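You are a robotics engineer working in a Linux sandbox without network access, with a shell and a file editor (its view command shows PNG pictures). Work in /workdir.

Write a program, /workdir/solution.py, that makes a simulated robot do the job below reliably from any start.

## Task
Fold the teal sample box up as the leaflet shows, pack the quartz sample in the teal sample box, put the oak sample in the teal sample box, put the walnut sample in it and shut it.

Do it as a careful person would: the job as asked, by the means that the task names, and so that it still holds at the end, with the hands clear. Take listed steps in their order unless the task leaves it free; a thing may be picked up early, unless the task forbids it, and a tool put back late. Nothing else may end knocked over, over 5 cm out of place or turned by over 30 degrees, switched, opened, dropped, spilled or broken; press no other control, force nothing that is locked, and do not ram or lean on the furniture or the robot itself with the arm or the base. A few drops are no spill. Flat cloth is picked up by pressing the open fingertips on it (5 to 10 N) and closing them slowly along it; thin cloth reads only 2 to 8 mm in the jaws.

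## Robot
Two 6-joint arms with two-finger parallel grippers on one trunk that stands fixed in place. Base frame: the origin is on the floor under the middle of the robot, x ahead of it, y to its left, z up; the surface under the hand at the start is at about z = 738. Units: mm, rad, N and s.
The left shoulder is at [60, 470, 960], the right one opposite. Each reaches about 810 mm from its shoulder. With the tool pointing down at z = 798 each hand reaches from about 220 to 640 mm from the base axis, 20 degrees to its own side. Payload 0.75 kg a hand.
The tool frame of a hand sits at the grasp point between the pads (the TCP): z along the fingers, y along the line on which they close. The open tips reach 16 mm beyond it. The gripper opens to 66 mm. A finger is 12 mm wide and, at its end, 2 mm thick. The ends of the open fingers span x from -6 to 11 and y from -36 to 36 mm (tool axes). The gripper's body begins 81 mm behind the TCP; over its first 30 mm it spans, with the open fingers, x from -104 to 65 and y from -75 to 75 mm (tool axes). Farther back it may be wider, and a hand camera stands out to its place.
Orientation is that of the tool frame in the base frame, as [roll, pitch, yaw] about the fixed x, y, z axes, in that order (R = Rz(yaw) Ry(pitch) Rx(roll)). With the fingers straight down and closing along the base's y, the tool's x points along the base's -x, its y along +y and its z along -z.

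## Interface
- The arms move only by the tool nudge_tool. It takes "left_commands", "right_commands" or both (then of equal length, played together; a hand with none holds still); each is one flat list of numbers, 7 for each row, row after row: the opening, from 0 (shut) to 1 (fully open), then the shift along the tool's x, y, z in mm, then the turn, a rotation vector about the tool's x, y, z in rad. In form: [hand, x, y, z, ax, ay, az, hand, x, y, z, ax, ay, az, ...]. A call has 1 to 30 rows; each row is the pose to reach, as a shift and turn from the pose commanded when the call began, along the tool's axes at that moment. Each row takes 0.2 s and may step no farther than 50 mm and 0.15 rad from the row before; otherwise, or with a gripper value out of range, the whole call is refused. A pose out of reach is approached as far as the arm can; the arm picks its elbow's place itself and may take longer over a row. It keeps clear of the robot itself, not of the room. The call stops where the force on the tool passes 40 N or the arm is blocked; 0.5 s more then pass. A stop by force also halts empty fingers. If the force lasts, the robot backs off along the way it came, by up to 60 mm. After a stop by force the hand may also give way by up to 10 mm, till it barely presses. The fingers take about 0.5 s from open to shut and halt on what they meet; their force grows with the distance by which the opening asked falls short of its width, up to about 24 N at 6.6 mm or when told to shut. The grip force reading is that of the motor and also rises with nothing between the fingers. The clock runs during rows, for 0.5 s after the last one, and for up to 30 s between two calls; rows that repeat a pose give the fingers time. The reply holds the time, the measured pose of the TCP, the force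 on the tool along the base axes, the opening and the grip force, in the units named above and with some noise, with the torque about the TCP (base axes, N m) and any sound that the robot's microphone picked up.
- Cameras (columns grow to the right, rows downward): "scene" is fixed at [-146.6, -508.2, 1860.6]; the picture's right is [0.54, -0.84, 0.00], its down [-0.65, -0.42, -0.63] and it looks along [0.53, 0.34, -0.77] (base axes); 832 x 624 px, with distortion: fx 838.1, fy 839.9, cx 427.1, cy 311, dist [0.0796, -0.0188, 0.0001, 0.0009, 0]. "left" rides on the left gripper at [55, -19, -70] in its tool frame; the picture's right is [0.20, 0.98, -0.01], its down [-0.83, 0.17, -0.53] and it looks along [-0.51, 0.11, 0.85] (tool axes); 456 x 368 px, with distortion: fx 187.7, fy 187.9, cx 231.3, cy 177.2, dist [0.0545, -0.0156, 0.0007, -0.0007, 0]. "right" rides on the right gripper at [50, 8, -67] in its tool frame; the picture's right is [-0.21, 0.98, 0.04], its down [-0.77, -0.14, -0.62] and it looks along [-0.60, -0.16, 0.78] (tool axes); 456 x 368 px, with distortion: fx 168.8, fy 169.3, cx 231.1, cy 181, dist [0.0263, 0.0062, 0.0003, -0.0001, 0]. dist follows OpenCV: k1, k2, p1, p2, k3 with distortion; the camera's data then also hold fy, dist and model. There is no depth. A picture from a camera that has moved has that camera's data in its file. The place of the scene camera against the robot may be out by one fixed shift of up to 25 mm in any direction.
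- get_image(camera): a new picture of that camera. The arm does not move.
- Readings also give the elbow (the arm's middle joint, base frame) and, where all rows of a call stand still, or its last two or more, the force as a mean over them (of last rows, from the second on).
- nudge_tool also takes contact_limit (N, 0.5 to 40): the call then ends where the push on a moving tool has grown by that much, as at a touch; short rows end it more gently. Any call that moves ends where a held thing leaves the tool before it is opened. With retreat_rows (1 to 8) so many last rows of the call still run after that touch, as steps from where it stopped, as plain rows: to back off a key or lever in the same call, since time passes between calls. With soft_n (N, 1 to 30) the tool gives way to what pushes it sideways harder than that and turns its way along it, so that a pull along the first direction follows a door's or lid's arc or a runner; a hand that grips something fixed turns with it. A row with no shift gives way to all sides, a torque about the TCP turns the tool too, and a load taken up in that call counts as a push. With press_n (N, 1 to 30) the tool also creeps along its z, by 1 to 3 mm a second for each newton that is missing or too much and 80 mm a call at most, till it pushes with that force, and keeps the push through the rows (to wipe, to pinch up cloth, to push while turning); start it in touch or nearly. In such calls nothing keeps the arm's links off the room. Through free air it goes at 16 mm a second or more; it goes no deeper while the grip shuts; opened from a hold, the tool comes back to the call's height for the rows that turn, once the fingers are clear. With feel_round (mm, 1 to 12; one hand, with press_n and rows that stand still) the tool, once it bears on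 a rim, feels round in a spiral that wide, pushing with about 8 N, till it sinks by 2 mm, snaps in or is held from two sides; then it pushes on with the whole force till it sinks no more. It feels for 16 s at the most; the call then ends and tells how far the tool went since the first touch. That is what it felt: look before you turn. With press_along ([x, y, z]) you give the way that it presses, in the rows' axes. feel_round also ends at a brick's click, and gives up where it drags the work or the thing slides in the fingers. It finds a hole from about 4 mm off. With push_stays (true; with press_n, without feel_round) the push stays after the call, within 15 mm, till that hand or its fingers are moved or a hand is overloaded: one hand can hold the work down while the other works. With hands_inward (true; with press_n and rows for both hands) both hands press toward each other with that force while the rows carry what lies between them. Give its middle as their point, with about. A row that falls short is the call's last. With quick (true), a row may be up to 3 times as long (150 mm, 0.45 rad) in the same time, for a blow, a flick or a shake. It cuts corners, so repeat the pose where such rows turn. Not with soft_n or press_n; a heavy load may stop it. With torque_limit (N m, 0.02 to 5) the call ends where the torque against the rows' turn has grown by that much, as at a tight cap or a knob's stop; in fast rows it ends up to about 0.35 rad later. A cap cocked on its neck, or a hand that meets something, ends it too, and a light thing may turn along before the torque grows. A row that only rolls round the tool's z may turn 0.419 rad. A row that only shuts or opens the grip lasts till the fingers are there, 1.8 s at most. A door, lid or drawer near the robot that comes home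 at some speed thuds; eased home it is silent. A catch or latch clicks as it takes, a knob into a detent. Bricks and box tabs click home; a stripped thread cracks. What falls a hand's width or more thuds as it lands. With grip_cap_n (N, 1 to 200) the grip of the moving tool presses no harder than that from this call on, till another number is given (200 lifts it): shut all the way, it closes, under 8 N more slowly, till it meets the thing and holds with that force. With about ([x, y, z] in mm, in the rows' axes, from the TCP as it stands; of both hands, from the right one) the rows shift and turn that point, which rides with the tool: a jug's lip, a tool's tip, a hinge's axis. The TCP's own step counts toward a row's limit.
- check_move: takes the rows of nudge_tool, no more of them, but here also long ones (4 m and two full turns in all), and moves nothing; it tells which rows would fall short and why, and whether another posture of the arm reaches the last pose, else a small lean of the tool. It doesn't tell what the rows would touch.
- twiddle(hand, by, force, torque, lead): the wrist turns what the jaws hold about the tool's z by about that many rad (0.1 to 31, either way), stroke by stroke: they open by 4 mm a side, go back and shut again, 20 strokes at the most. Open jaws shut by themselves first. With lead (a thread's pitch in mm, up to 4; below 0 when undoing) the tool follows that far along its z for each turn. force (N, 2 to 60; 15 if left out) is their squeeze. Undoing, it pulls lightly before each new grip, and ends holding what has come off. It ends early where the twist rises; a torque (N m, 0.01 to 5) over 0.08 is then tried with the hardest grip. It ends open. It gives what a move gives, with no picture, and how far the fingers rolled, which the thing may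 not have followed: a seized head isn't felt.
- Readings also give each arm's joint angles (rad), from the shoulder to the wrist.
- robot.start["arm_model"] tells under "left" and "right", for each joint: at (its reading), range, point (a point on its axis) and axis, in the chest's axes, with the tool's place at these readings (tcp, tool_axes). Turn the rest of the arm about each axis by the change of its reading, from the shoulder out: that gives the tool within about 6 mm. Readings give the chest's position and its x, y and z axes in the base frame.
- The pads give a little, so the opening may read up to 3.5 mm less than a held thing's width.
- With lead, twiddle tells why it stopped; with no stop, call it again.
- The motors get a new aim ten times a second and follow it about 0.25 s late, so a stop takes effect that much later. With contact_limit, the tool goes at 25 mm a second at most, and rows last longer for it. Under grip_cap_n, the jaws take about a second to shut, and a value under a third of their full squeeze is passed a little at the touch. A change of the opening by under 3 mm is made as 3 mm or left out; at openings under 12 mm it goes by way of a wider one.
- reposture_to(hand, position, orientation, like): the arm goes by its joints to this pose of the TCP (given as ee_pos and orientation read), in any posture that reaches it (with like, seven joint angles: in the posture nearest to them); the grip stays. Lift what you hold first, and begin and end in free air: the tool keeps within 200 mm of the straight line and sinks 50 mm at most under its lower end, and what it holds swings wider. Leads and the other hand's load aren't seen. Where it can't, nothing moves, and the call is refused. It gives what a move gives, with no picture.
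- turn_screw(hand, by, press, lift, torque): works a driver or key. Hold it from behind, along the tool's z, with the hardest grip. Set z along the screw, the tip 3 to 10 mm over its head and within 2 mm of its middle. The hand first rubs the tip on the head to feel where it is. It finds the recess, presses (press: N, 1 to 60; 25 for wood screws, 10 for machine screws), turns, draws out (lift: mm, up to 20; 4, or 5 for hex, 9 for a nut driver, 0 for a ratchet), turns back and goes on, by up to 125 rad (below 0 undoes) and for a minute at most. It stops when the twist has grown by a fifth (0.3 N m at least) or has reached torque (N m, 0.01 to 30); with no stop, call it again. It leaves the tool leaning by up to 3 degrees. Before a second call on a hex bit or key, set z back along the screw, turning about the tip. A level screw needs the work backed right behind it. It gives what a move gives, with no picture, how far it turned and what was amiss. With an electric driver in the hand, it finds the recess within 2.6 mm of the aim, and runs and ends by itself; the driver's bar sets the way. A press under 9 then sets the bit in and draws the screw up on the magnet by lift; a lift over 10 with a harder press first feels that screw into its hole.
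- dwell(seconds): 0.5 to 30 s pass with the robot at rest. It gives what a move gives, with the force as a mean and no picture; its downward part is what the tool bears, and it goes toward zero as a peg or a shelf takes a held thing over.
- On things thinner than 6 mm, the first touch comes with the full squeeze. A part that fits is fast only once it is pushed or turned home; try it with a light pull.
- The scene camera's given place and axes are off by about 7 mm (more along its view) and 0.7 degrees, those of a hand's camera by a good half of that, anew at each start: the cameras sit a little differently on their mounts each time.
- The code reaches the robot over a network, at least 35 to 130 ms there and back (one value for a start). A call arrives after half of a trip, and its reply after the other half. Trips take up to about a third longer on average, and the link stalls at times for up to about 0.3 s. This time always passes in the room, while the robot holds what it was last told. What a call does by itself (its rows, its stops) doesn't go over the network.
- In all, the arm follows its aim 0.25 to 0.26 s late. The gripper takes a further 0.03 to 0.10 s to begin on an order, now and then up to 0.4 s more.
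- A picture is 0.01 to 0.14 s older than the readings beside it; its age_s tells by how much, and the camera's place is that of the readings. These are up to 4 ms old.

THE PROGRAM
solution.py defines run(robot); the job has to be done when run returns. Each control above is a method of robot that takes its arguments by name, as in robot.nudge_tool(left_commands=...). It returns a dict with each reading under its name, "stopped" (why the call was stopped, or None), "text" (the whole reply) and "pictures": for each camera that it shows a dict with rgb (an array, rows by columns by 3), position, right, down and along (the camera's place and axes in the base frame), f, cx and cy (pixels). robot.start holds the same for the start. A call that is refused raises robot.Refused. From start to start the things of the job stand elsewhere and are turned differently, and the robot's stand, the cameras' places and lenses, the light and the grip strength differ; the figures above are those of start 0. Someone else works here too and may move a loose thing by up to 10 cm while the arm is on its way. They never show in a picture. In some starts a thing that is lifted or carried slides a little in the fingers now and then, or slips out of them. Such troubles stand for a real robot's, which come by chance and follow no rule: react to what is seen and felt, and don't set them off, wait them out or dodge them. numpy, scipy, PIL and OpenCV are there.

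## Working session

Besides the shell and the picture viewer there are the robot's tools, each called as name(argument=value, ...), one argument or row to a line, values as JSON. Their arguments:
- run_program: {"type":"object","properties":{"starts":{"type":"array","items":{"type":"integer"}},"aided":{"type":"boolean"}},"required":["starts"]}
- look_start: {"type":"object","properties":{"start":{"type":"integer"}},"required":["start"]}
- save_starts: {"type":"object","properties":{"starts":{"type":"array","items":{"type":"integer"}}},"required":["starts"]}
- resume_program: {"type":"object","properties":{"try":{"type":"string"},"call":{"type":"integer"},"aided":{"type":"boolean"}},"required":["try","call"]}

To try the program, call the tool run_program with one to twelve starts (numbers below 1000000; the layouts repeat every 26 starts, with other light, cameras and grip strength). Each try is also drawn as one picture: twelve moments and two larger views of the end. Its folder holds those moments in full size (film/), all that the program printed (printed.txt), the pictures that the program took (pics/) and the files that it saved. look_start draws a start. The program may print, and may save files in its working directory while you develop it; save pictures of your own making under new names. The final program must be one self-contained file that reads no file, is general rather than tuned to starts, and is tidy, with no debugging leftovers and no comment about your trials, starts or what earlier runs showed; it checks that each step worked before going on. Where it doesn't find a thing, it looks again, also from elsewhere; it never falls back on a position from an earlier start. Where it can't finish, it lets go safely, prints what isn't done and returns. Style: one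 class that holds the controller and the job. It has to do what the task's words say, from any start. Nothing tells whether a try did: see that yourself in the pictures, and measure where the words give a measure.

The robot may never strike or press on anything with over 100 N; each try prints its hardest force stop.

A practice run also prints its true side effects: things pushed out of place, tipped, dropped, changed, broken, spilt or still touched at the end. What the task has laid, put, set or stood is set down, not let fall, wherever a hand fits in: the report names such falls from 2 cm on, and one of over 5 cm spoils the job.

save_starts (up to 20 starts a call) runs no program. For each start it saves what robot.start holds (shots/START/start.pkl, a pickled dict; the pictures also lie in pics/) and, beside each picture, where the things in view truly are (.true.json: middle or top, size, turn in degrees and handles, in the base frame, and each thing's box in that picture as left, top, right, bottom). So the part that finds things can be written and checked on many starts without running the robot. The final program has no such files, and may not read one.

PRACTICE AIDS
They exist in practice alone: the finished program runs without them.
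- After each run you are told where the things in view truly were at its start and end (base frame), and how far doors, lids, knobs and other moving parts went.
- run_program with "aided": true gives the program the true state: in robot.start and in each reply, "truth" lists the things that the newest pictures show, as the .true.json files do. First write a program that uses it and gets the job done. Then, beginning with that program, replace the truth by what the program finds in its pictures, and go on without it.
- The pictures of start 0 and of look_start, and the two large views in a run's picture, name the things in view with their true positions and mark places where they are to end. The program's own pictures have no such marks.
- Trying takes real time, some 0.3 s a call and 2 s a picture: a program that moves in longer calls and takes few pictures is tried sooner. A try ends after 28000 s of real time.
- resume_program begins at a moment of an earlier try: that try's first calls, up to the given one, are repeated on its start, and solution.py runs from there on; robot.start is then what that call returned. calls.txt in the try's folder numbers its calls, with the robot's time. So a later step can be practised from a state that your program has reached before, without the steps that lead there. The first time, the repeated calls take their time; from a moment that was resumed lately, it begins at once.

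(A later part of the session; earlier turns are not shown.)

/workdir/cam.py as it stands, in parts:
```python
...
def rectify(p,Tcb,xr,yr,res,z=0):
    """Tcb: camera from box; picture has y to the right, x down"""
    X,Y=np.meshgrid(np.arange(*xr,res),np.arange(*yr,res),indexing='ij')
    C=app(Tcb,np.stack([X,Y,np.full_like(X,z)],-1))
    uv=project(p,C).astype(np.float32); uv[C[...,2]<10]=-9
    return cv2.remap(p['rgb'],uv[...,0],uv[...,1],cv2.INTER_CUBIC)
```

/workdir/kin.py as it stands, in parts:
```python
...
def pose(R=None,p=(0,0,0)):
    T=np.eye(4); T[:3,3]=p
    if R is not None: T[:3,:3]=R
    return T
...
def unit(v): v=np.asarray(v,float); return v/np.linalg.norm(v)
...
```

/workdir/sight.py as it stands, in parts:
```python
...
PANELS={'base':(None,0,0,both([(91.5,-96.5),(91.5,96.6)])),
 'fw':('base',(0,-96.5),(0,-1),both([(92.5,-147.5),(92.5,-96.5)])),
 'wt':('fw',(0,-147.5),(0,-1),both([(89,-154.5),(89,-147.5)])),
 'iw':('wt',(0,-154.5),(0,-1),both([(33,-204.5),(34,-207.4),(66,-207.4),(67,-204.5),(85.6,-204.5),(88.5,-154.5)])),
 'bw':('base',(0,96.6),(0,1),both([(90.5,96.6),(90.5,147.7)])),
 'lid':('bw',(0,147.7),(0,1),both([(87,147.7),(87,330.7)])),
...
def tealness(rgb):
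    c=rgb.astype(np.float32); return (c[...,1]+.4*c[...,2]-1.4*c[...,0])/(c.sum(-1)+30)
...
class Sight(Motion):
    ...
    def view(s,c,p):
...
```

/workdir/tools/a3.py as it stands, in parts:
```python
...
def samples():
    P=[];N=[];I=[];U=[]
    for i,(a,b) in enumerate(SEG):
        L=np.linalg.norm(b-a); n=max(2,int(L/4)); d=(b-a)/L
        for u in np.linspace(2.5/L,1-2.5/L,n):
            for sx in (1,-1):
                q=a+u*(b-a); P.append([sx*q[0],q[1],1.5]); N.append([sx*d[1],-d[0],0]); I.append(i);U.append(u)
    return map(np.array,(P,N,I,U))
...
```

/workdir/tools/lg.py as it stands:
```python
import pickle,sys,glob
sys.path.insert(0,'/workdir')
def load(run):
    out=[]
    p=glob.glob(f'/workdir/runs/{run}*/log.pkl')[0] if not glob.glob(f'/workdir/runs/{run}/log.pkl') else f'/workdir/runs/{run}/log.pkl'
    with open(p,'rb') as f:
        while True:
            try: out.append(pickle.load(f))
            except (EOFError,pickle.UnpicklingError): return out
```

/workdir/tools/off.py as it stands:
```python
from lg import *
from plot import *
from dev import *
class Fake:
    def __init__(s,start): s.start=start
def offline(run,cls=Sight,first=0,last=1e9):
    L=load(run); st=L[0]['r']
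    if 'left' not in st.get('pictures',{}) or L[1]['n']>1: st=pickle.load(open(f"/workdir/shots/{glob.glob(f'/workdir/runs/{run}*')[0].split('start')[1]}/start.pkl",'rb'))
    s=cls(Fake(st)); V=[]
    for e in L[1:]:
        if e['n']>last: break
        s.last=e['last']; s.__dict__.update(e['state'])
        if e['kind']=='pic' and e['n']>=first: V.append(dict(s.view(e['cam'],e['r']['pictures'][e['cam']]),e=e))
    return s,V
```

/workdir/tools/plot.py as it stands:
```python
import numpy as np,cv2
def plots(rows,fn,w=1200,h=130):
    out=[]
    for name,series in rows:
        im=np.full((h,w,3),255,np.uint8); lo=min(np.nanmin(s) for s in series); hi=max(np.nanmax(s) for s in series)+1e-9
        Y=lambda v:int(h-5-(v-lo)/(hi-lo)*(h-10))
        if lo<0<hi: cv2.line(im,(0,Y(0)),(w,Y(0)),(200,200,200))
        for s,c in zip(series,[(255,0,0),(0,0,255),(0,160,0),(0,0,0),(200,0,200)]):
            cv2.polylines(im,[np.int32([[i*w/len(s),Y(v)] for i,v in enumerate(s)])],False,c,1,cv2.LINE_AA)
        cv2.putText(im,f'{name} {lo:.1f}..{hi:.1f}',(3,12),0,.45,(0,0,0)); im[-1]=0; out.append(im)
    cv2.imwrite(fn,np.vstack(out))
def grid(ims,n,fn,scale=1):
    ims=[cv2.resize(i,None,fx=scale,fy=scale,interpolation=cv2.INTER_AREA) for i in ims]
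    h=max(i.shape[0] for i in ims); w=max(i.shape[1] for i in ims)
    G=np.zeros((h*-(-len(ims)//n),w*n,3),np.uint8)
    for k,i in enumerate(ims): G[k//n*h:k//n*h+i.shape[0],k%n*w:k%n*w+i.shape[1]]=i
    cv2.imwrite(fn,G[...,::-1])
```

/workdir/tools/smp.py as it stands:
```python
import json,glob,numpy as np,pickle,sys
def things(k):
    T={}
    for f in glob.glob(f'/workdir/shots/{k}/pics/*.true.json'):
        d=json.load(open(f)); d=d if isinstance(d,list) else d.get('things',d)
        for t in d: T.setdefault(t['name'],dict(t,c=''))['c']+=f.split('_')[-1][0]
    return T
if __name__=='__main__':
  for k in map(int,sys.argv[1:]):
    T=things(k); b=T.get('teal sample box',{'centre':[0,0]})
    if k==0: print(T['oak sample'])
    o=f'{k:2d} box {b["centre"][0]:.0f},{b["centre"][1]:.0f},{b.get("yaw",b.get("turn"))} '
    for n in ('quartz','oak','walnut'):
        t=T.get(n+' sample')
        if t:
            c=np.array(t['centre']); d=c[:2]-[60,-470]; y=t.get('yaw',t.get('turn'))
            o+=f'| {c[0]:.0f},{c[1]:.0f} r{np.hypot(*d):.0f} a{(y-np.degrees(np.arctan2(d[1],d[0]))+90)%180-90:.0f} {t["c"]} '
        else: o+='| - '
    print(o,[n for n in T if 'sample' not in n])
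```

View /workdir/pics/a.png

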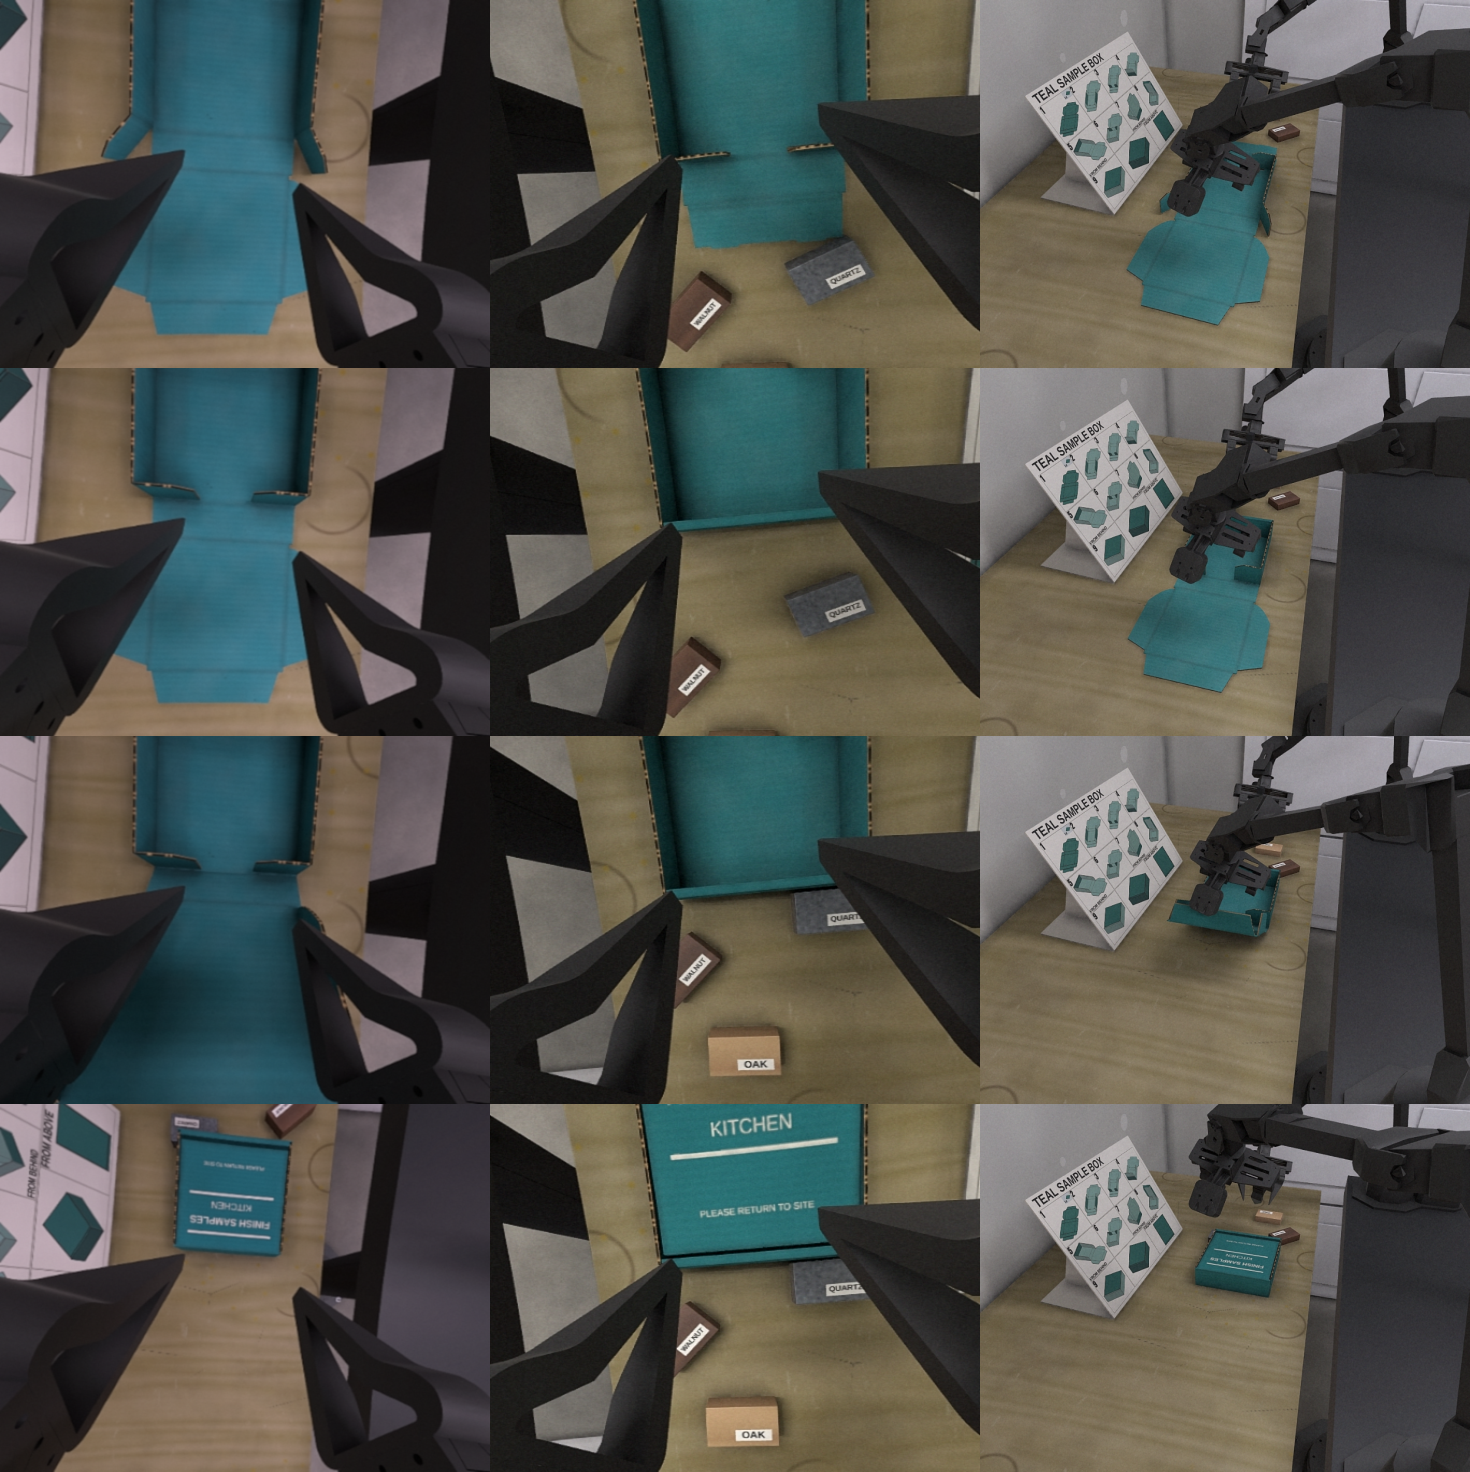

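```bash
cd /workdir && cat > shape.py <<'E'
from sight import *
NAMES=list(PANELS)
def frames(fold):
    """each panel's pose in the box frame, as a move from its place in the flat blank"""
    F={'base':np.eye(4)}
    for n in NAMES[1:]:
        parent,c,out,_=PANELS[n]; a=np.radians(fold[n]); R=ry(-a*out[0]) if out[0] else rx(a*out[1]); c=np.array([*c,0.])
        F[n]=F[parent]@pose(R,c-R@c)
    return np.array([F[n] for n in NAMES])
class Shape(Sight):
    def __init__(s,robot):
        super().__init__(robot); s.fold={n:0. for n in NAMES}; H=[]; cuts=[]
        for i,n in enumerate(NAMES):
            P=cv2.convexHull(np.float32(PANELS[n][3]))[:,0].astype(float); H.append(P[np.minimum(np.arange(8),len(P)-1)])
            for a,b in zip(P,np.roll(P,-1,0)):
                out=unit([b[1]-a[1],a[0]-b[0],0]); S=np.linspace(a,b,int(np.linalg.norm(b-a)/14)+2)
                for a,b in zip(S,S[1:]):
                    x,y=(a+b)/2+3*out[:2]
                    if s.outline[int(y+370.5),int(x+300.5)]>1: cuts.append((i,[[*a,-1.5],[*a,1.5],[*b,1.5],[*b,-1.5]],out))
        H=np.array(H); D=np.roll(H,-1,1)-H; N=D[...,::-1]*[1,-1]
        s.mesh=dict(hull=np.concatenate([np.dstack([H,np.full(H.shape[:2],z)]) for z in (-1.5,1.5)],1),normal=N,limit=(N*H).sum(2),**dict(zip(('owner','quad','out'),map(np.array,zip(*cuts)))))
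    def evidence(s,v,scale):
        """a view without lens distortion as a map: 1 teal, -1 not teal, 0 dark, as the robot is"""
        rgb=cv2.GaussianBlur(v['rgb'].astype(np.float32),(0,0),.5); t=tealness(rgb); bright=rgb.max(2)
        teal=t>.15; around=(t<.06)&(cv2.dilate(np.uint8(teal),np.ones((25,25)))>0)
        if min(teal.sum(),around.sum())<200: return None
        lit=bright>.62*np.percentile(bright[around],70); hi,lo=np.median(t[teal]),np.median(t[around&lit])
        e=np.clip(1.4*(2*t-hi-lo)/(hi-lo),-1,1); e[(e<0)&(cv2.dilate(np.uint8(lit&(e<0)),np.ones((3,3)))==0)]=0
        K=np.array([[v['f'],0,v['cx']],[0,v['fy'],v['cy']],[0,0,1]]); K2=K*[[scale],[scale],[1]]
        maps=cv2.initUndistortRectifyMap(K,np.array(v['dist'],float),None,K2,tuple(int(n*scale) for n in e.shape[::-1]),cv2.CV_32F)
        if scale<1: e=cv2.GaussianBlur(e,(0,0),.4/scale)
        return cv2.remap(np.float32(e),*maps,cv2.INTER_LINEAR),K2,inv(s.eye(v))
    def draw(s,F,K,shape):
        """where teal shows, for panel poses F in a camera's frame; cut edges are not teal"""
        m=s.mesh; R,p=F[:,:3,:3],F[:,:3,3]; im=np.zeros(shape,np.uint8); i=m['owner']
        def pixels(X):
            X=X@K.T; return np.int32(16*X[...,:2]/np.maximum(X[...,2:],15))
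        for P in pixels(m['hull']@R.transpose(0,2,1)+p[:,None]): cv2.fillConvexPoly(im,cv2.convexHull(P),1,shift=4)
        Q=m['quad']@R[i].transpose(0,2,1)+p[i,None]; c=Q.mean(1); n=np.einsum('kij,kj->ki',R[i],m['out']); ok=(c*n).sum(1)<-.25*np.linalg.norm(c,axis=1); Q,c,i=Q[ok],c[ok],i[ok]
        eye=-(p[:,None]@R); ray=c@R; u=-eye[...,2]/(ray[...,2]+1e-9); hit=(eye+u[...,None]*ray)[...,:2]
        hidden=(hit@m['normal'].transpose(0,2,1)<=m['limit'][:,None]).all(2)&(u>0)&(u<1)&(np.arange(len(F))[:,None]!=i)
        cv2.fillPoly(im,list(pixels(Q[~hidden.any(0)])),0,shift=4)
        return im
    def match(s,E,box,fold):
        F=box@frames(fold); total=0
        for e,K,T in E:
            im=s.draw(T@F,K,e.shape); total+=cv2.mean(e,im)[0]*cv2.countNonZero(im)
        return total
    def unexplained(s,E):
        F=s.box@frames(s.fold); bad=seen=0
        for e,K,T in E:
            im=s.draw(T@F,K,e.shape); near=cv2.dilate(im,np.ones((15,15)))
            bad+=cv2.erode(np.uint8(near*(e*(2.*im-1)<-.5)),np.ones((3,3))).sum(); seen+=(im*(e>.5)).sum()
        return bad/(seen+1)
    def fit(s,E,hinges,steps):
        def moved(k,d):
            if k in hinges: return s.box,{**s.fold,k:s.fold[k]+d}
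            if k=='bend': return s.box,{**s.fold,hinges[0]:s.fold[hinges[0]]+d,hinges[1]:s.fold[hinges[1]]-1.4*d}
            c=np.array([0,60.,0]); R=rz(d/170*(k==2)); return s.box@pose(R,c-R@c+d*np.eye(3)[k]*(k<2)),s.fold
        best=s.match(E,s.box,s.fold)
        for d in steps:
            for k in (0,1,2,*hinges,*['bend'][:len(hinges)>1]):
                for sign in (1,-1):
                    went=0
                    while went<8 and (score:=s.match(E,*(new:=moved(k,sign*d))))>best: best,(s.box,s.fold)=score,new; went+=1
                    if went: break
    def scan(s,E,name):
        s.fold[name]=max(np.arange(-48 if name[-1]=='e' else 0,121,6.),key=lambda a:s.match(E,s.box,{**s.fold,name:a}))
    def gauge_box(s,views,hinges):
        coarse,fine=([e for v in views if (e:=s.evidence(v,k))] for k in (.5,1.5)); hinges=[*hinges]
        hinges+=[n for n in NAMES if PANELS[n][0] in hinges and n[-1]=='e']
        for n in hinges: s.scan(coarse,n)
        s.fit(coarse,hinges,(16,8,8,4,4,2))
        for n in hinges: s.scan(fine,n)
        s.fit(fine,hinges,(3,2,1,1,.5))
        return s.unexplained(coarse)
E
cat > tools/m1.py <<'E'
from off import *
from shape import *
import time
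def cases(run):
    L=load(run); s,_=offline(run,Shape,first=1e9,last=0); V=[]
    for i,e in enumerate(L[1:],1):
        if e['kind']=='pic' and 'moved' in e['state']:
            s.last=e['last']; s.__dict__.update(e['state']); V.append(s.view(e['cam'],e['r']['pictures'][e['cam']]))
        elif V:
            if len(V)==3: s.fold=dict(s.fold); yield s,V,e['state'],e['n']
            V=[]
if __name__=='__main__':
  for run in sys.argv[1:]:
    out=[]; t=time.time()
    for s,V,T,n in cases(run):
        u=s.gauge_box(V,s.moved); D=inv(T['box'])@s.box
        out.append(f"{n}[{D[0,3]:.1f} {D[1,3]:.1f} {np.degrees(D[1,0]):.1f}]"+''.join(f"{k}{T['fold'][k]:.0f}{s.fold[k]-T['fold'][k]:+.0f} " for k in NAMES if k in s.moved or abs(s.fold[k]-T['fold'][k])>4)+(f'u{1000*u:.0f}' if u>.001 else ''))
    print(run,' '.join(out),f'{(time.time()-t)/len(out):.1f}s',flush=True)
E
cd tools; export OMP_NUM_THREADS=1; python3 m1.py 077_start37 > /tmp/a.txt & python3 m1.py 074_start16 074_start12; wait; cat /tmp/a.txt
```

```text
074_start16 76[0.8 0.5 -0.1]Rs6-3  106[0.5 -0.5 0.4]Rs84+1 Rfe-24+114  129[0.7 -0.2 0.2]Rs91+1 Rfe-24-12  158[-0.1 -0.5 0.2]Ls90+0  172[0.6 -0.2 0.2]Rfe89+0  185[-0.2 -0.5 0.2]Lfe86-1  197[0.2 0.0 0.2]Lfe94-1  220[0.2 -0.5 0.1]fw45+9 wt11-11  261[0.5 -1.9 0.1]fw52+16 wt56-46 iw44-32 Lfe89+4  0.5s
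074_start12 112[-0.1 1.2 0.1]Rs2-2  143[0.3 0.4 0.1]Rs83+0  166[0.2 0.8 -0.2]Rs90+0  184[-0.1 1.1 -0.1]Ls36+1  207[-0.0 0.3 -0.2]Ls90+0  224[0.2 0.3 -0.1] 237[0.3 0.3 0.1]Rfe89-1  250[-0.2 0.2 -0.2]Lfe84-1  262[-0.2 0.6 -0.1]Lfe92-1  279[0.0 0.0 -0.0]fw0-2  301[0.0 -0.1 -0.3]fw45+8 wt10-10  349[0.4 0.2 0.0]fw52+4 wt57-34 iw49+33  0.5s
077_start37 62[0.9 0.1 0.1]Rs8-5  92[0.9 -0.2 0.2]Rs85+1 Rfe-22-20  115[0.8 0.0 0.2]Rs92+1 Rfe-22-26  133[0.0 0.2 -0.0]Ls32+2  156[0.2 0.1 0.1]Ls86+0  170[0.4 0.4 -0.2]Rfe90-1  183[0.5 -0.2 0.2]Lfe84-0  195[0.0 0.2 -0.1]Lfe92-2  218[0.3 -0.5 -0.0]fw45+8 wt10-10  258[1.0 -0.1 0.0]fw89+3 wt91-7 iw88-40  272[0.4 -0.2 -0.2]Rbe90+0  285[0.5 -0.2 0.1]Lbe85+0  297[0.3 -0.4 0.2]Lbe92+1  314[0.0 0.1 -0.1] 332[-0.1 -0.1 -0.2]Rw2+0  362[-0.2 -0.4 -0.0]Rw97+1  380[-0.5 -0.4 -0.1]Lw26-2  403[0.0 -1.0 -0.0]Lw97+2  426[0.1 -0.7 -0.0]flap57-1  445[-0.5 -0.8 0.4]bw18+8 lid-2-10 Lw90+8  464[0.3 -0.9 -0.6]bw31-15 lid5+18  497[8.5 50.8 -2.3]bw6-0 lid58+14 flap124-26 u33 0.4s
```

```bash
cd /workdir; cd tools && cat > s3.py <<'E'
from off import *
ims=[]
for run in ('079','077_start14','077_start27','077_start26'):
    s,V=offline(run,Sight,first=400 if run!='077_start27' else 740,last=505 if run!='077_start27' else 780)
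    v=[v for v in V if v['cam']=='right'][-1]
    for t in v['e']['r']['truth']:
        if t['name'].endswith('sample'):
            B=s.gauge@pose(rz(np.radians(t['yaw'])),t['centre']); im=rectify(v,inv(s.eye(v))@B,(-50,50),(-35,35),.4,10)
            for x in range(-40,41,10): im[int((x+50)/.4),::6]=(255,0,0)
            for y in range(-30,31,10): im[::6,int((y+35)/.4)]=(255,0,0)
            ims.append(im)
grid(ims[:8],8,'/workdir/pics/a.png',1)
E
python3 s3.py
```

```text
Traceback (most recent call last):
  File "/workdir/tools/s3.py", line 4, in <module>
    s,V=offline(run,Sight,first=400 if run!='077_start27' else 740,last=505 if run!='077_start27' else 780)
        ~~~~~~~^^^^^^^^^^^^^^^^^^^^^^^^^^^^^^^^^^^^^^^^^^^^^^^^^^^^^^^^^^^^^^^^^^^^^^^^^^^^^^^^^^^^^^^^^^^^
  File "/workdir/tools/off.py", line 8, in offline
    if 'left' not in st.get('pictures',{}) or L[1]['n']>1: st=pickle.load(open(f"/workdir/shots/{glob.glob(f'/workdir/runs/{run}*')[0].split('start')[1]}/start.pkl",'rb'))
                                                                          ~~~~^^^^^^^^^^^^^^^^^^^^^^^^^^^^^^^^^^^^^^^^^^^^^^^^^^^^^^^^^^^^^^^^^^^^^^^^^^^^^^^^^^^^^^^^^^^^
FileNotFoundError: [Errno 2] No such file or directory: '/workdir/shots/37/start.pkl'
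```

View /workdir/pics/a.png

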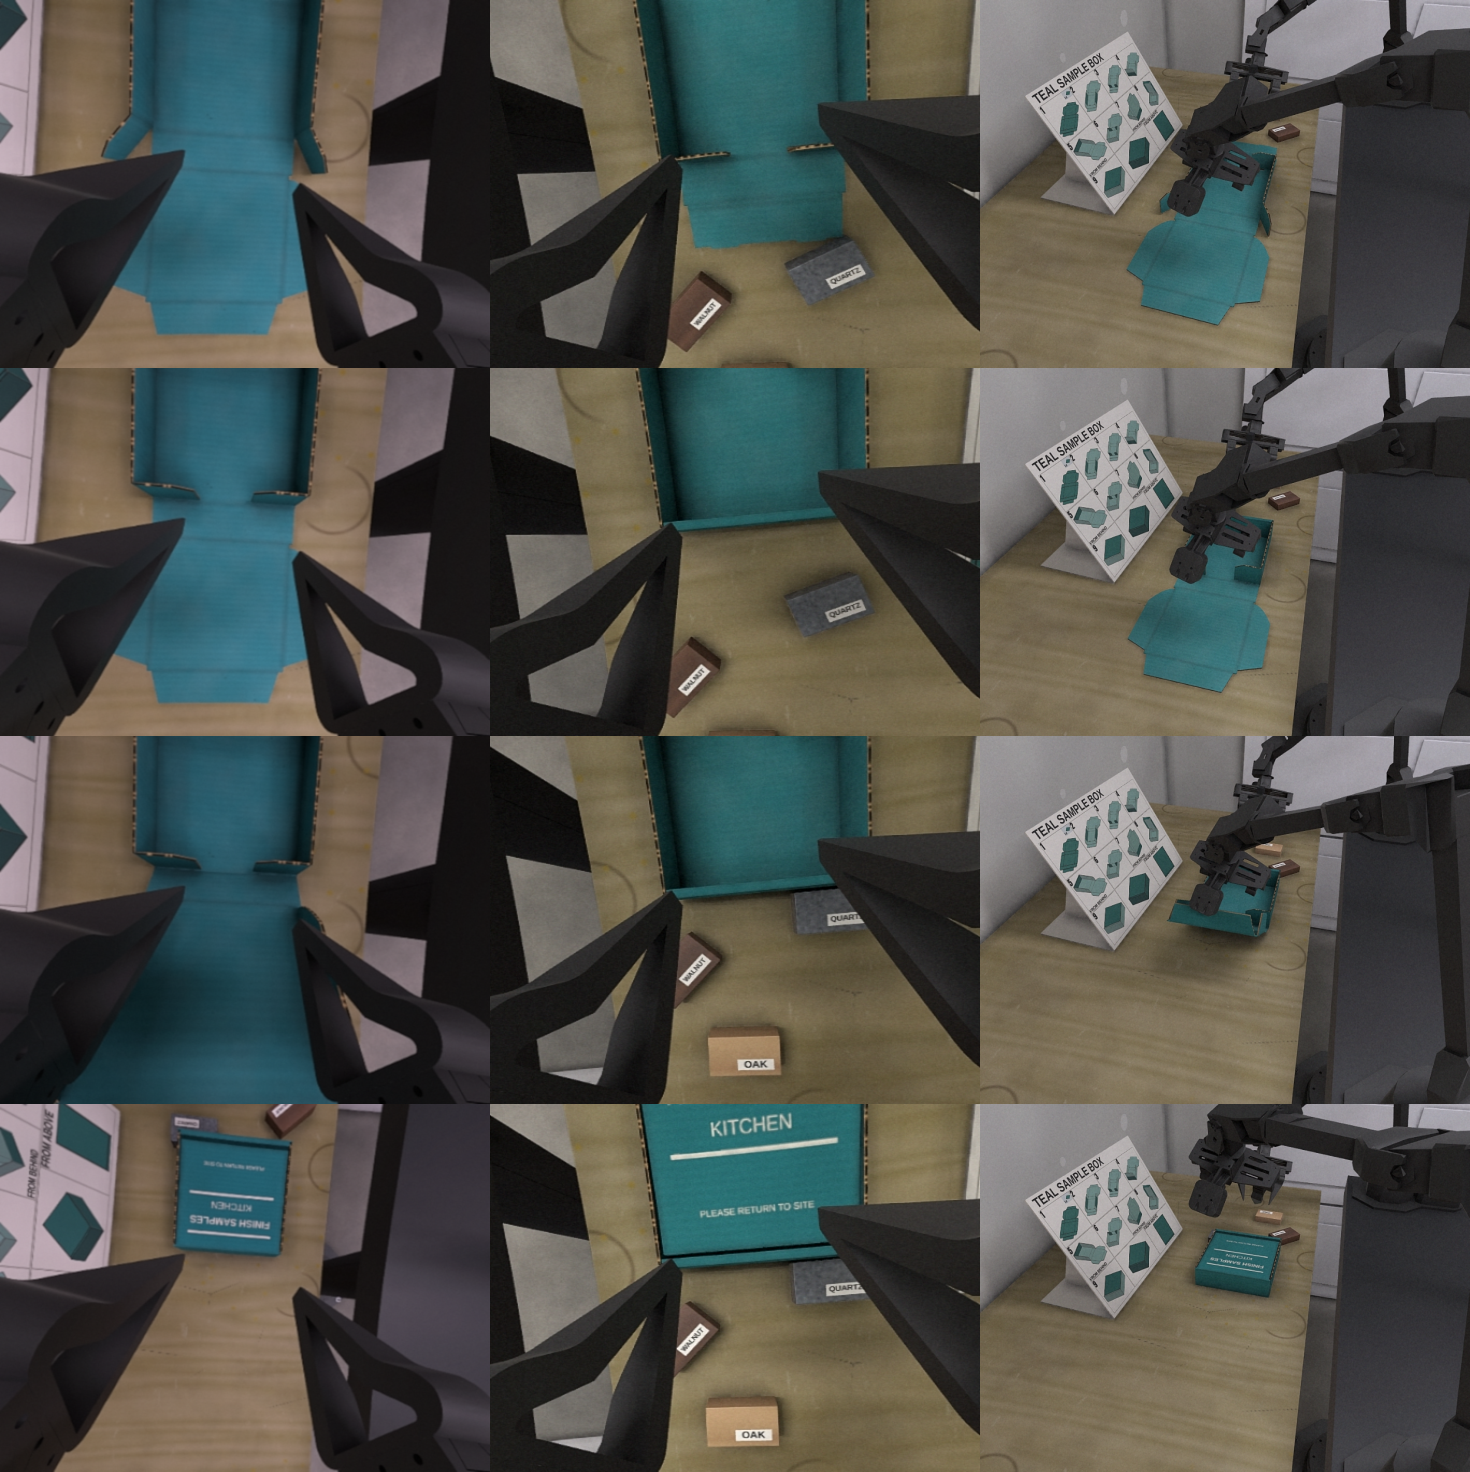

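```bash
cd /workdir/tools && python3 - <<'E'
import re
s=open('off.py').read()
s=re.sub(r'st=pickle.load\(open\(f"/workdir/shots/.*',"st=pickle.load(open('/workdir/shots/0/start.pkl','rb'))",s); open('off.py','w').write(s)
E
rm ../pics/a.png; python3 s3.py
```

```text
(no output)
```

View /workdir/pics/a.png

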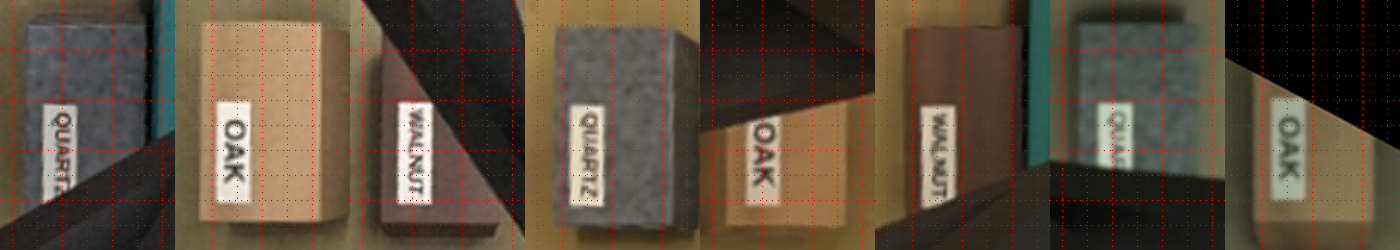

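```bash
cd /workdir && cat > spot.py <<'E'
from shape import *
TINTS={'quartz':(.5,.52,.57),'oak':(.86,.71,.53),'walnut':(.45,.33,.28)}
LABEL=np.array([12.3,-10.8,0])
def border(a,b,n=14):
    """points along the four sides of a rectangle with half sizes a and b"""
    u=np.linspace(-.85,.85,n)
    return np.array([np.c_[(k+0*u)*a,u*b,0*u] for k in (1,-1)]+[np.c_[u*a,(k+0*u)*b,0*u] for k in (1,-1)])
RINGS=np.array([LABEL+border(18,5),LABEL+border(23,9.5),border(38.3,22.3),border(41.7,25.7),border(31,4)+[0,11,0]])
class Spot(Shape):
    def spot_samples(s,v,z,area=((170,800),(-800,150)),res=1.5):
        """blocks with a white label whose tops show at the height z: (worth, name, pose)"""
        E=s.eye(v); im=np.log(np.float32(rectify(v,inv(E),*area,res,z))+6); origin=np.array(area)[:,0]; out=[]
        white=cv2.morphologyEx(im[...,2]+.3*im[...,0],cv2.MORPH_CLOSE,np.ones((5,5))); lit=cv2.morphologyEx(white,cv2.MORPH_TOPHAT,cv2.getStructuringElement(cv2.MORPH_ELLIPSE,(17,17)))
        lit=cv2.GaussianBlur(cv2.erode(lit,np.ones((4,4))),(0,0),6)
        def read(x):
            P=np.float32((app(pose(rz(x[2]/40),[*x[:2],0]),RINGS)[...,:2]-origin)/res).reshape(20,-1,2)
            return cv2.remap(im,P[...,1],P[...,0],cv2.INTER_LINEAR).reshape(5,4,-1,3)
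        def worth(x):
            label,around,inner,outer,top=read(x).mean(2)
            return np.sqrt(np.maximum(label-around,0)[:,2]).sum()+np.sqrt(np.linalg.norm(inner-outer,axis=1)).sum()*.7-abs(inner-top.mean(0)).mean(1).sum()
        peaks=np.argwhere((lit==cv2.dilate(lit,np.ones((21,21))))&(lit>.05))
        for p in sorted(peaks,key=lambda p:-white[tuple(p)]-2*lit[tuple(p)])[:25]:
            x=max((np.r_[origin+res*p+(rz(a)@([d,0,0]-LABEL))[:2],40*a] for a in np.arange(0,6.28,.175) for d in (-5,0,5)),key=worth)
            for d in (3,3,2,2,1,1,1,.5,.5):
                x=max([x,*(x+d*np.eye(3)),*(x-d*np.eye(3))],key=worth)
            label,around,inner,outer,top=read(x); tint=np.median(top,(0,1)); paper=np.percentile(label,80,axis=(0,1))
            step=(label-around).mean(1)[:,2].min(); rough=np.percentile(abs(np.array([around,inner,top])-tint),85); edge=np.sort(np.linalg.norm((inner-outer).mean(1),axis=1))[1]
            off={n:np.hypot(d.mean(),3*d.std()) for n in TINTS for d in [tint-paper-np.log(TINTS[n])]}; name=min(off,key=off.get)
            T=pose(rz(x[2]/40),[*x[:2],z]); out.append(dict(name=name,T=T,step=step,rough=rough,edge=edge,off=off[name],paper=paper,tint=tint,far=np.linalg.norm(T[:3,3]-E[:3,3])/v['f']))
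        return out
E
cat > tools/s4.py <<'E'
from off import *
from spot import *
R=[]
for run in sys.argv[2:]:
    L=load(run); s,V=offline(run,Spot,first=0,last=1e9); gauge=s.gauge
    for v in V[:9]+V[30::4]:
        if v['cam']=='left' and v['e']['n']>20: continue
        T={t['name'].split()[0]:gauge@pose(rz(np.radians(t['yaw'])),t['centre']) for t in v['e']['r']['truth'] if t['name'].endswith('sample')}
        for d in s.spot_samples(v,s.box[2,3]+18.5):
            n=min(T,key=lambda n:np.linalg.norm(T[n][:2,3]-d['T'][:2,3]),default=None); D=inv(T[n])@d['T'] if n else pose(None,[999,0,0])
            R.append(dict(d,run=run,n=v['e']['n'],cam=v['cam'],true=n,err=np.r_[D[:2,3],np.degrees(np.arctan2(D[1,0],D[0,0]))]))
pickle.dump(R,open(sys.argv[1],'wb'))
E
cat > tools/s5.py <<'E'
import pickle,numpy as np
np.set_printoptions(precision=2,suppress=True,linewidth=200)
R=sum((pickle.load(open(f,'rb')) for f in ('/tmp/r1.pkl','/tmp/r2.pkl')),[])
G=[d for d in R if abs(d['err']).max()<8]; B=[d for d in R if abs(d['err']).max()>=8]; print(len(G),len(B))
for k in ('step','rough','edge','off','far'): print(k,np.percentile([d[k] for d in G],[1,5,25,50,75,95,99]),np.percentile([d[k] for d in B],[.1,1,5,50,95,99,99.9]))
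ok=lambda d:d['step']>.1 and d['rough']<.22 and d['edge']>.08 and d['off']<.35
for n in ('quartz','oak','walnut'):
    g=[d for d in G if d['true']==n and ok(d)]; t=np.array([d['tint']-d['paper'] for d in g]); print(n,len(g),sum(d['true']==n for d in G),sum(d['name']!=n for d in g),np.exp(t.mean(0)),t.mean(1).std().round(2),(t[:,0]-t[:,2]).std().round(2))
for c in ('right','scene','left'): print(c,np.percentile([abs(d['err']) for d in G if ok(d) and d['cam']==c] or [0],[50,95],axis=0).ravel())
b=[d for d in B if ok(d)]; print(len(b))
for d in b[:12]: print(d['run'],d['n'],d['cam'],d['name'],d['true'],d['err'].round(),np.array([d[k] for k in ('step','rough','edge','off','far')]))
for run in sorted({d['run'] for d in R}): print(run,[(d['n'],d['cam'][0],d['name'][0]) for d in G if ok(d) and d['run']==run and d['n']<5])
E
cd tools; export OMP_NUM_THREADS=1; time (python3 s4.py /tmp/r1.pkl 077_start37 077_start14 074_start12 070_start1 070_start0 & python3 s4.py /tmp/r2.pkl 077_start26 077_start27 074_start16 074_start19 074_start3; wait); python3 s5.py
```

```text
224 2555
step [0.02 0.11 0.45 0.56 0.85 1.24 1.32] [-1.36 -0.48 -0.19  0.05  0.3   0.61  1.16]
rough [0.07 0.08 0.1  0.12 0.18 0.86 1.18] [0.   0.06 0.18 0.61 2.02 4.22 5.08]
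edge [0.05 0.1  0.18 0.31 0.45 0.79 0.87] [0.   0.   0.02 0.09 0.34 0.61 0.89]
off [0.07 0.09 0.12 0.15 0.2  0.38 0.94] [0.06 0.1  0.16 0.47 0.99 3.47 4.23]
far [1.22 1.32 1.63 1.99 2.33 3.72 4.36] [0.93 1.1  1.34 1.99 3.6  4.69 6.33]
quartz 61 77 0 [0.45 0.46 0.48] 0.06 0.04
oak 52 67 0 [0.76 0.66 0.52] 0.06 0.05
walnut 63 80 0 [0.41 0.32 0.27] 0.04 0.06
right [0.69 0.66 0.54 2.07 2.85 2.91]
scene [0.94 0.89 0.42 2.87 2.81 1.66]
left [2.68 1.23 2.23 3.86 3.45 3.74]
12
077_start37 3 right quartz quartz [-10.   9.  -2.] [0.63 0.14 0.14 0.1  2.34]
077_start37 3 right oak oak [-9.  8.  0.] [0.49 0.22 0.49 0.15 2.29]
077_start37 4 scene quartz quartz [11. 33. -1.] [0.71 0.15 0.37 0.17 1.66]
077_start37 4 scene oak oak [-6. 37.  1.] [0.35 0.17 0.29 0.26 1.83]
077_start37 7 right quartz quartz [-2. 11. -1.] [0.3  0.16 0.18 0.1  1.22]
077_start37 155 right quartz quartz [-3. 14. -3.] [0.56 0.19 0.15 0.2  1.28]
077_start37 217 right quartz quartz [-6. 13.  4.] [0.41 0.2  0.14 0.18 1.27]
077_start37 296 right quartz quartz [-6. 11. -4.] [0.56 0.16 0.12 0.13 1.19]
070_start0 211 right quartz quartz [  1.   2. -14.] [0.33 0.16 0.09 0.09 2.07]
070_start0 293 right quartz quartz [  1.   1. -13.] [0.35 0.15 0.16 0.1  2.07]
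070_start0 349 right quartz quartz [  1.   3. -12.] [0.37 0.14 0.13 0.1  2.05]
070_start0 410 right quartz quartz [  2.   3. -13.] [0.33 0.14 0.13 0.1  2.05]
070_start0 [(3, 'r', 'q'), (3, 'r', 'o'), (4, 's', 'w'), (4, 's', 'q'), (4, 's', 'o')]
070_start1 [(3, 'r', 'w'), (3, 'r', 'q'), (4, 's', 'w'), (4, 's', 'q'), (4, 's', 'o')]
074_start12 [(2, 'l', 'q'), (3, 'r', 'w'), (3, 'r', 'q'), (3, 'r', 'o'), (4, 's', 'w'), (4, 's', 'q'), (4, 's', 'o')]
074_start16 [(4, 's', 'w'), (4, 's', 'q'), (4, 's', 'o')]
074_start19 [(3, 'r', 'w'), (3, 'r', 'q'), (4, 's', 'o')]
074_start3 [(3, 'r', 'q'), (3, 'r', 'o'), (4, 's', 'o'), (4, 's', 'q')]
077_start14 [(3, 'r', 'q'), (3, 'r', 'w'), (4, 's', 'q'), (4, 's', 'w'), (4, 's', 'o')]
077_start26 [(3, 'r', 'o'), (4, 's', 'w'), (4, 's', 'q'), (4, 's', 'o')]
077_start27 [(2, 'l', 'q'), (3, 'r', 'w'), (3, 'r', 'q'), (3, 'r', 'o'), (4, 's', 'w'), (4, 's', 'q'), (4, 's', 'o')]
077_start37 [(3, 'r', 'w')]
real	0m23.357s
user	0m41.753s
sys	0m1.918s
```

```bash
cd /workdir/tools && cat > s6.py <<'E'
from off import *
from spot import *
ims=[]
for run,n in (('077_start37',296),('077_start37',155),('070_start0',211)):
    s,V=offline(run,Spot,first=n,last=n); v=V[0]
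    t=[t for t in v['e']['r']['truth'] if t['name'].startswith('quartz')][0]; print(t); B=s.gauge@pose(rz(np.radians(t['yaw'])),t['centre'])
    d=min(s.spot_samples(v,s.box[2,3]+18.5),key=lambda d:np.linalg.norm(d['T'][:2,3]-B[:2,3]))
    ims+=[rectify(v,inv(s.eye(v))@B,(-60,60),(-50,50),.6,10),rectify(v,inv(s.eye(v))@d['T'],(-60,60),(-50,50),.6,0)]
grid(ims,6,'/workdir/pics/a.png',1)
E
rm ../pics/a.png; python3 s6.py
```

```text
{'name': 'quartz sample', 'centre': [504.0, -196.0, 755.0], 'size': [80.0, 48.0, 20.0], 'yaw': 20.0, 'tilt': 0, 'foot_top_z': [745.0, 765.0]}
{'name': 'quartz sample', 'centre': [491.0, -238.0, 755.0], 'size': [80.0, 48.0, 20.0], 'yaw': 24.0, 'tilt': 0, 'foot_top_z': [745.0, 765.0]}
{'name': 'quartz sample', 'centre': [502.0, -336.0, 748.0], 'size': [80.0, 48.0, 20.0], 'yaw': 19.0, 'tilt': 0, 'foot_top_z': [738.0, 758.0]}
```

View /workdir/pics/a.png

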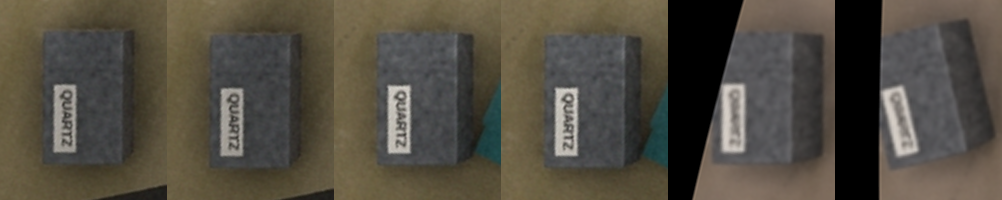

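```bash
cd /workdir && python3 - <<'E'
s=open('spot.py').read()
s=s.replace("TINTS={'quartz':(.5,.52,.57),'oak':(.86,.71,.53),'walnut':(.45,.33,.28)}","TINTS={'quartz':(.45,.46,.48),'oak':(.76,.66,.52),'walnut':(.41,.32,.27)}\nAREA=((150,820),(-850,500)); CELL=5.\nGRID=np.stack(np.meshgrid(*[np.arange(*r,CELL) for r in AREA],indexing='ij'),-1)\ndef cell(p): return np.int32(np.clip(np.round((np.asarray(p)[...,:2]-GRID[0,0])/CELL),0,np.array(GRID.shape[:2])-1))\ndef depth(mask): return CELL*cv2.distanceTransform(np.uint8(mask),cv2.DIST_L2,0)")
s=s.replace("            T=pose(rz(x[2]/40),[*x[:2],z]); out.append(dict(name=name,T=T,step=step,rough=rough,edge=edge,off=off[name],paper=paper,tint=tint,far=np.linalg.norm(T[:3,3]-E[:3,3])/v['f']))\n",
"""            if step>.1 and rough<.24 and edge>.07 and off[name]<.33 and outer.max(2).min()>1.9:
                T=pose(rz(x[2]/40),[*x[:2],z]); sight=E[:3,3]-T[:3,3]
                if s.inside(T): T[:3,3]+=3*sight/sight[2]
                out.append((np.linalg.norm(sight)/v['f']+(v['cam']!='right')+5*(rough+off[name]),name,T))
""").replace("(-800,150)","(-850,200)")
s+='''    def inside(s,T): return abs((inv(s.box)@T)[:2,3]).max()<85
    def see_samples(s,views):
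        found=sorted((f for v in views for f in s.spot_samples(v,s.box[2,3]+18.5)),key=lambda f:-f[0])
        seen={name:T for _,name,T in found}; s.samples={**s.samples,**seen}
        return seen
    def map_table(s,views):
        """mark the cells that show bare table, or the box on it"""
        known=np.zeros(GRID.shape[:2],np.uint8); P=[app(s.box,[0,y,0]) for y in (-200,300)]+[app(T,[x,y,0]) for T in s.samples.values() for x in (-40,40) for y in (-24,24)]
        cv2.fillConvexPoly(known,cv2.convexHull(cell(P)[:,::-1].copy()),1)
        for v in views:
            im=cv2.medianBlur(rectify(dict(v,rgb=cv2.GaussianBlur(np.float32(v['rgb']),(0,0),1)),inv(s.eye(v)),*AREA,CELL,s.box[2,3]-1.5),3).clip(0)
            light=im.sum(2)+1; hue=im/light[...,None]; bare=(known>0)&(tealness(im)<.03)&(light>20)
            if bare.sum()<200: continue
            bare&=light>.7*np.percentile(light[bare],80); ratio=light/np.median(light[bare])
            like=(np.linalg.norm(hue-np.median(hue[bare],0),axis=2)<.022)&(abs(np.log(ratio))<.4)&(cv2.morphologyEx(ratio,cv2.MORPH_GRADIENT,np.ones((3,3)))<.2)
            parts=cv2.connectedComponents(cv2.morphologyEx(np.uint8(like),cv2.MORPH_OPEN,np.ones((3,3))),connectivity=4)[1]
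            s.table=s.table|cv2.dilate(np.uint8(np.isin(parts,parts[bare])&(parts>0)),np.ones((3,3)))
        s.table=s.table|known
'''
s=s.replace("class Spot(Shape):\n","class Spot(Shape):\n    samples={}; table=0\n")
open('spot.py','w').write(s)
E
cat > tools/s7.py <<'E'
from off import *
from spot import *
ims=[]
for run in sys.argv[1:]:
    s,V=offline(run,Spot,first=0,last=17); s.see_samples(V); s.map_table(V); v=V[2]
    im=rectify(v,inv(s.eye(v)),*AREA,CELL/1.5,s.box[2,3]); m=cv2.resize(s.table,im.shape[1::-1],interpolation=0)
    im=(255*(im/255)**.7).astype(np.uint8); im[cv2.morphologyEx(m,cv2.MORPH_GRADIENT,np.ones((2,2)))>0]=(255,0,0); ims.append(np.ascontiguousarray(im[::-1,::-1])); print(run,list(s.samples))
grid(ims,4,'/workdir/pics/a.png',1)
E
cd tools; rm ../pics/a.png; python3 s7.py 077_start37 077_start14 074_start12 070_start1 070_start0 077_start26 077_start27 074_start16 074_start19 074_start3 070_start11; ls ../runs | sed 's/.*start//' | sort -n | uniq | tr '\n' ' '
```

```text
077_start37 ['walnut', 'oak', 'quartz']
077_start14 ['walnut', 'oak', 'quartz']
074_start12 ['oak', 'quartz', 'walnut']
070_start1 ['walnut', 'oak', 'quartz']
070_start0 ['quartz', 'oak', 'walnut']
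077_start26 ['oak', 'quartz', 'walnut']
077_start27 ['quartz', 'oak', 'walnut']
074_start16 ['walnut', 'quartz', 'oak']
074_start19 ['walnut', 'quartz', 'oak']
074_start3 ['quartz', 'oak']
070_start11 ['oak', 'walnut', 'quartz']
0 1 3 4 11 12 14 16 19 26 27 37 
```

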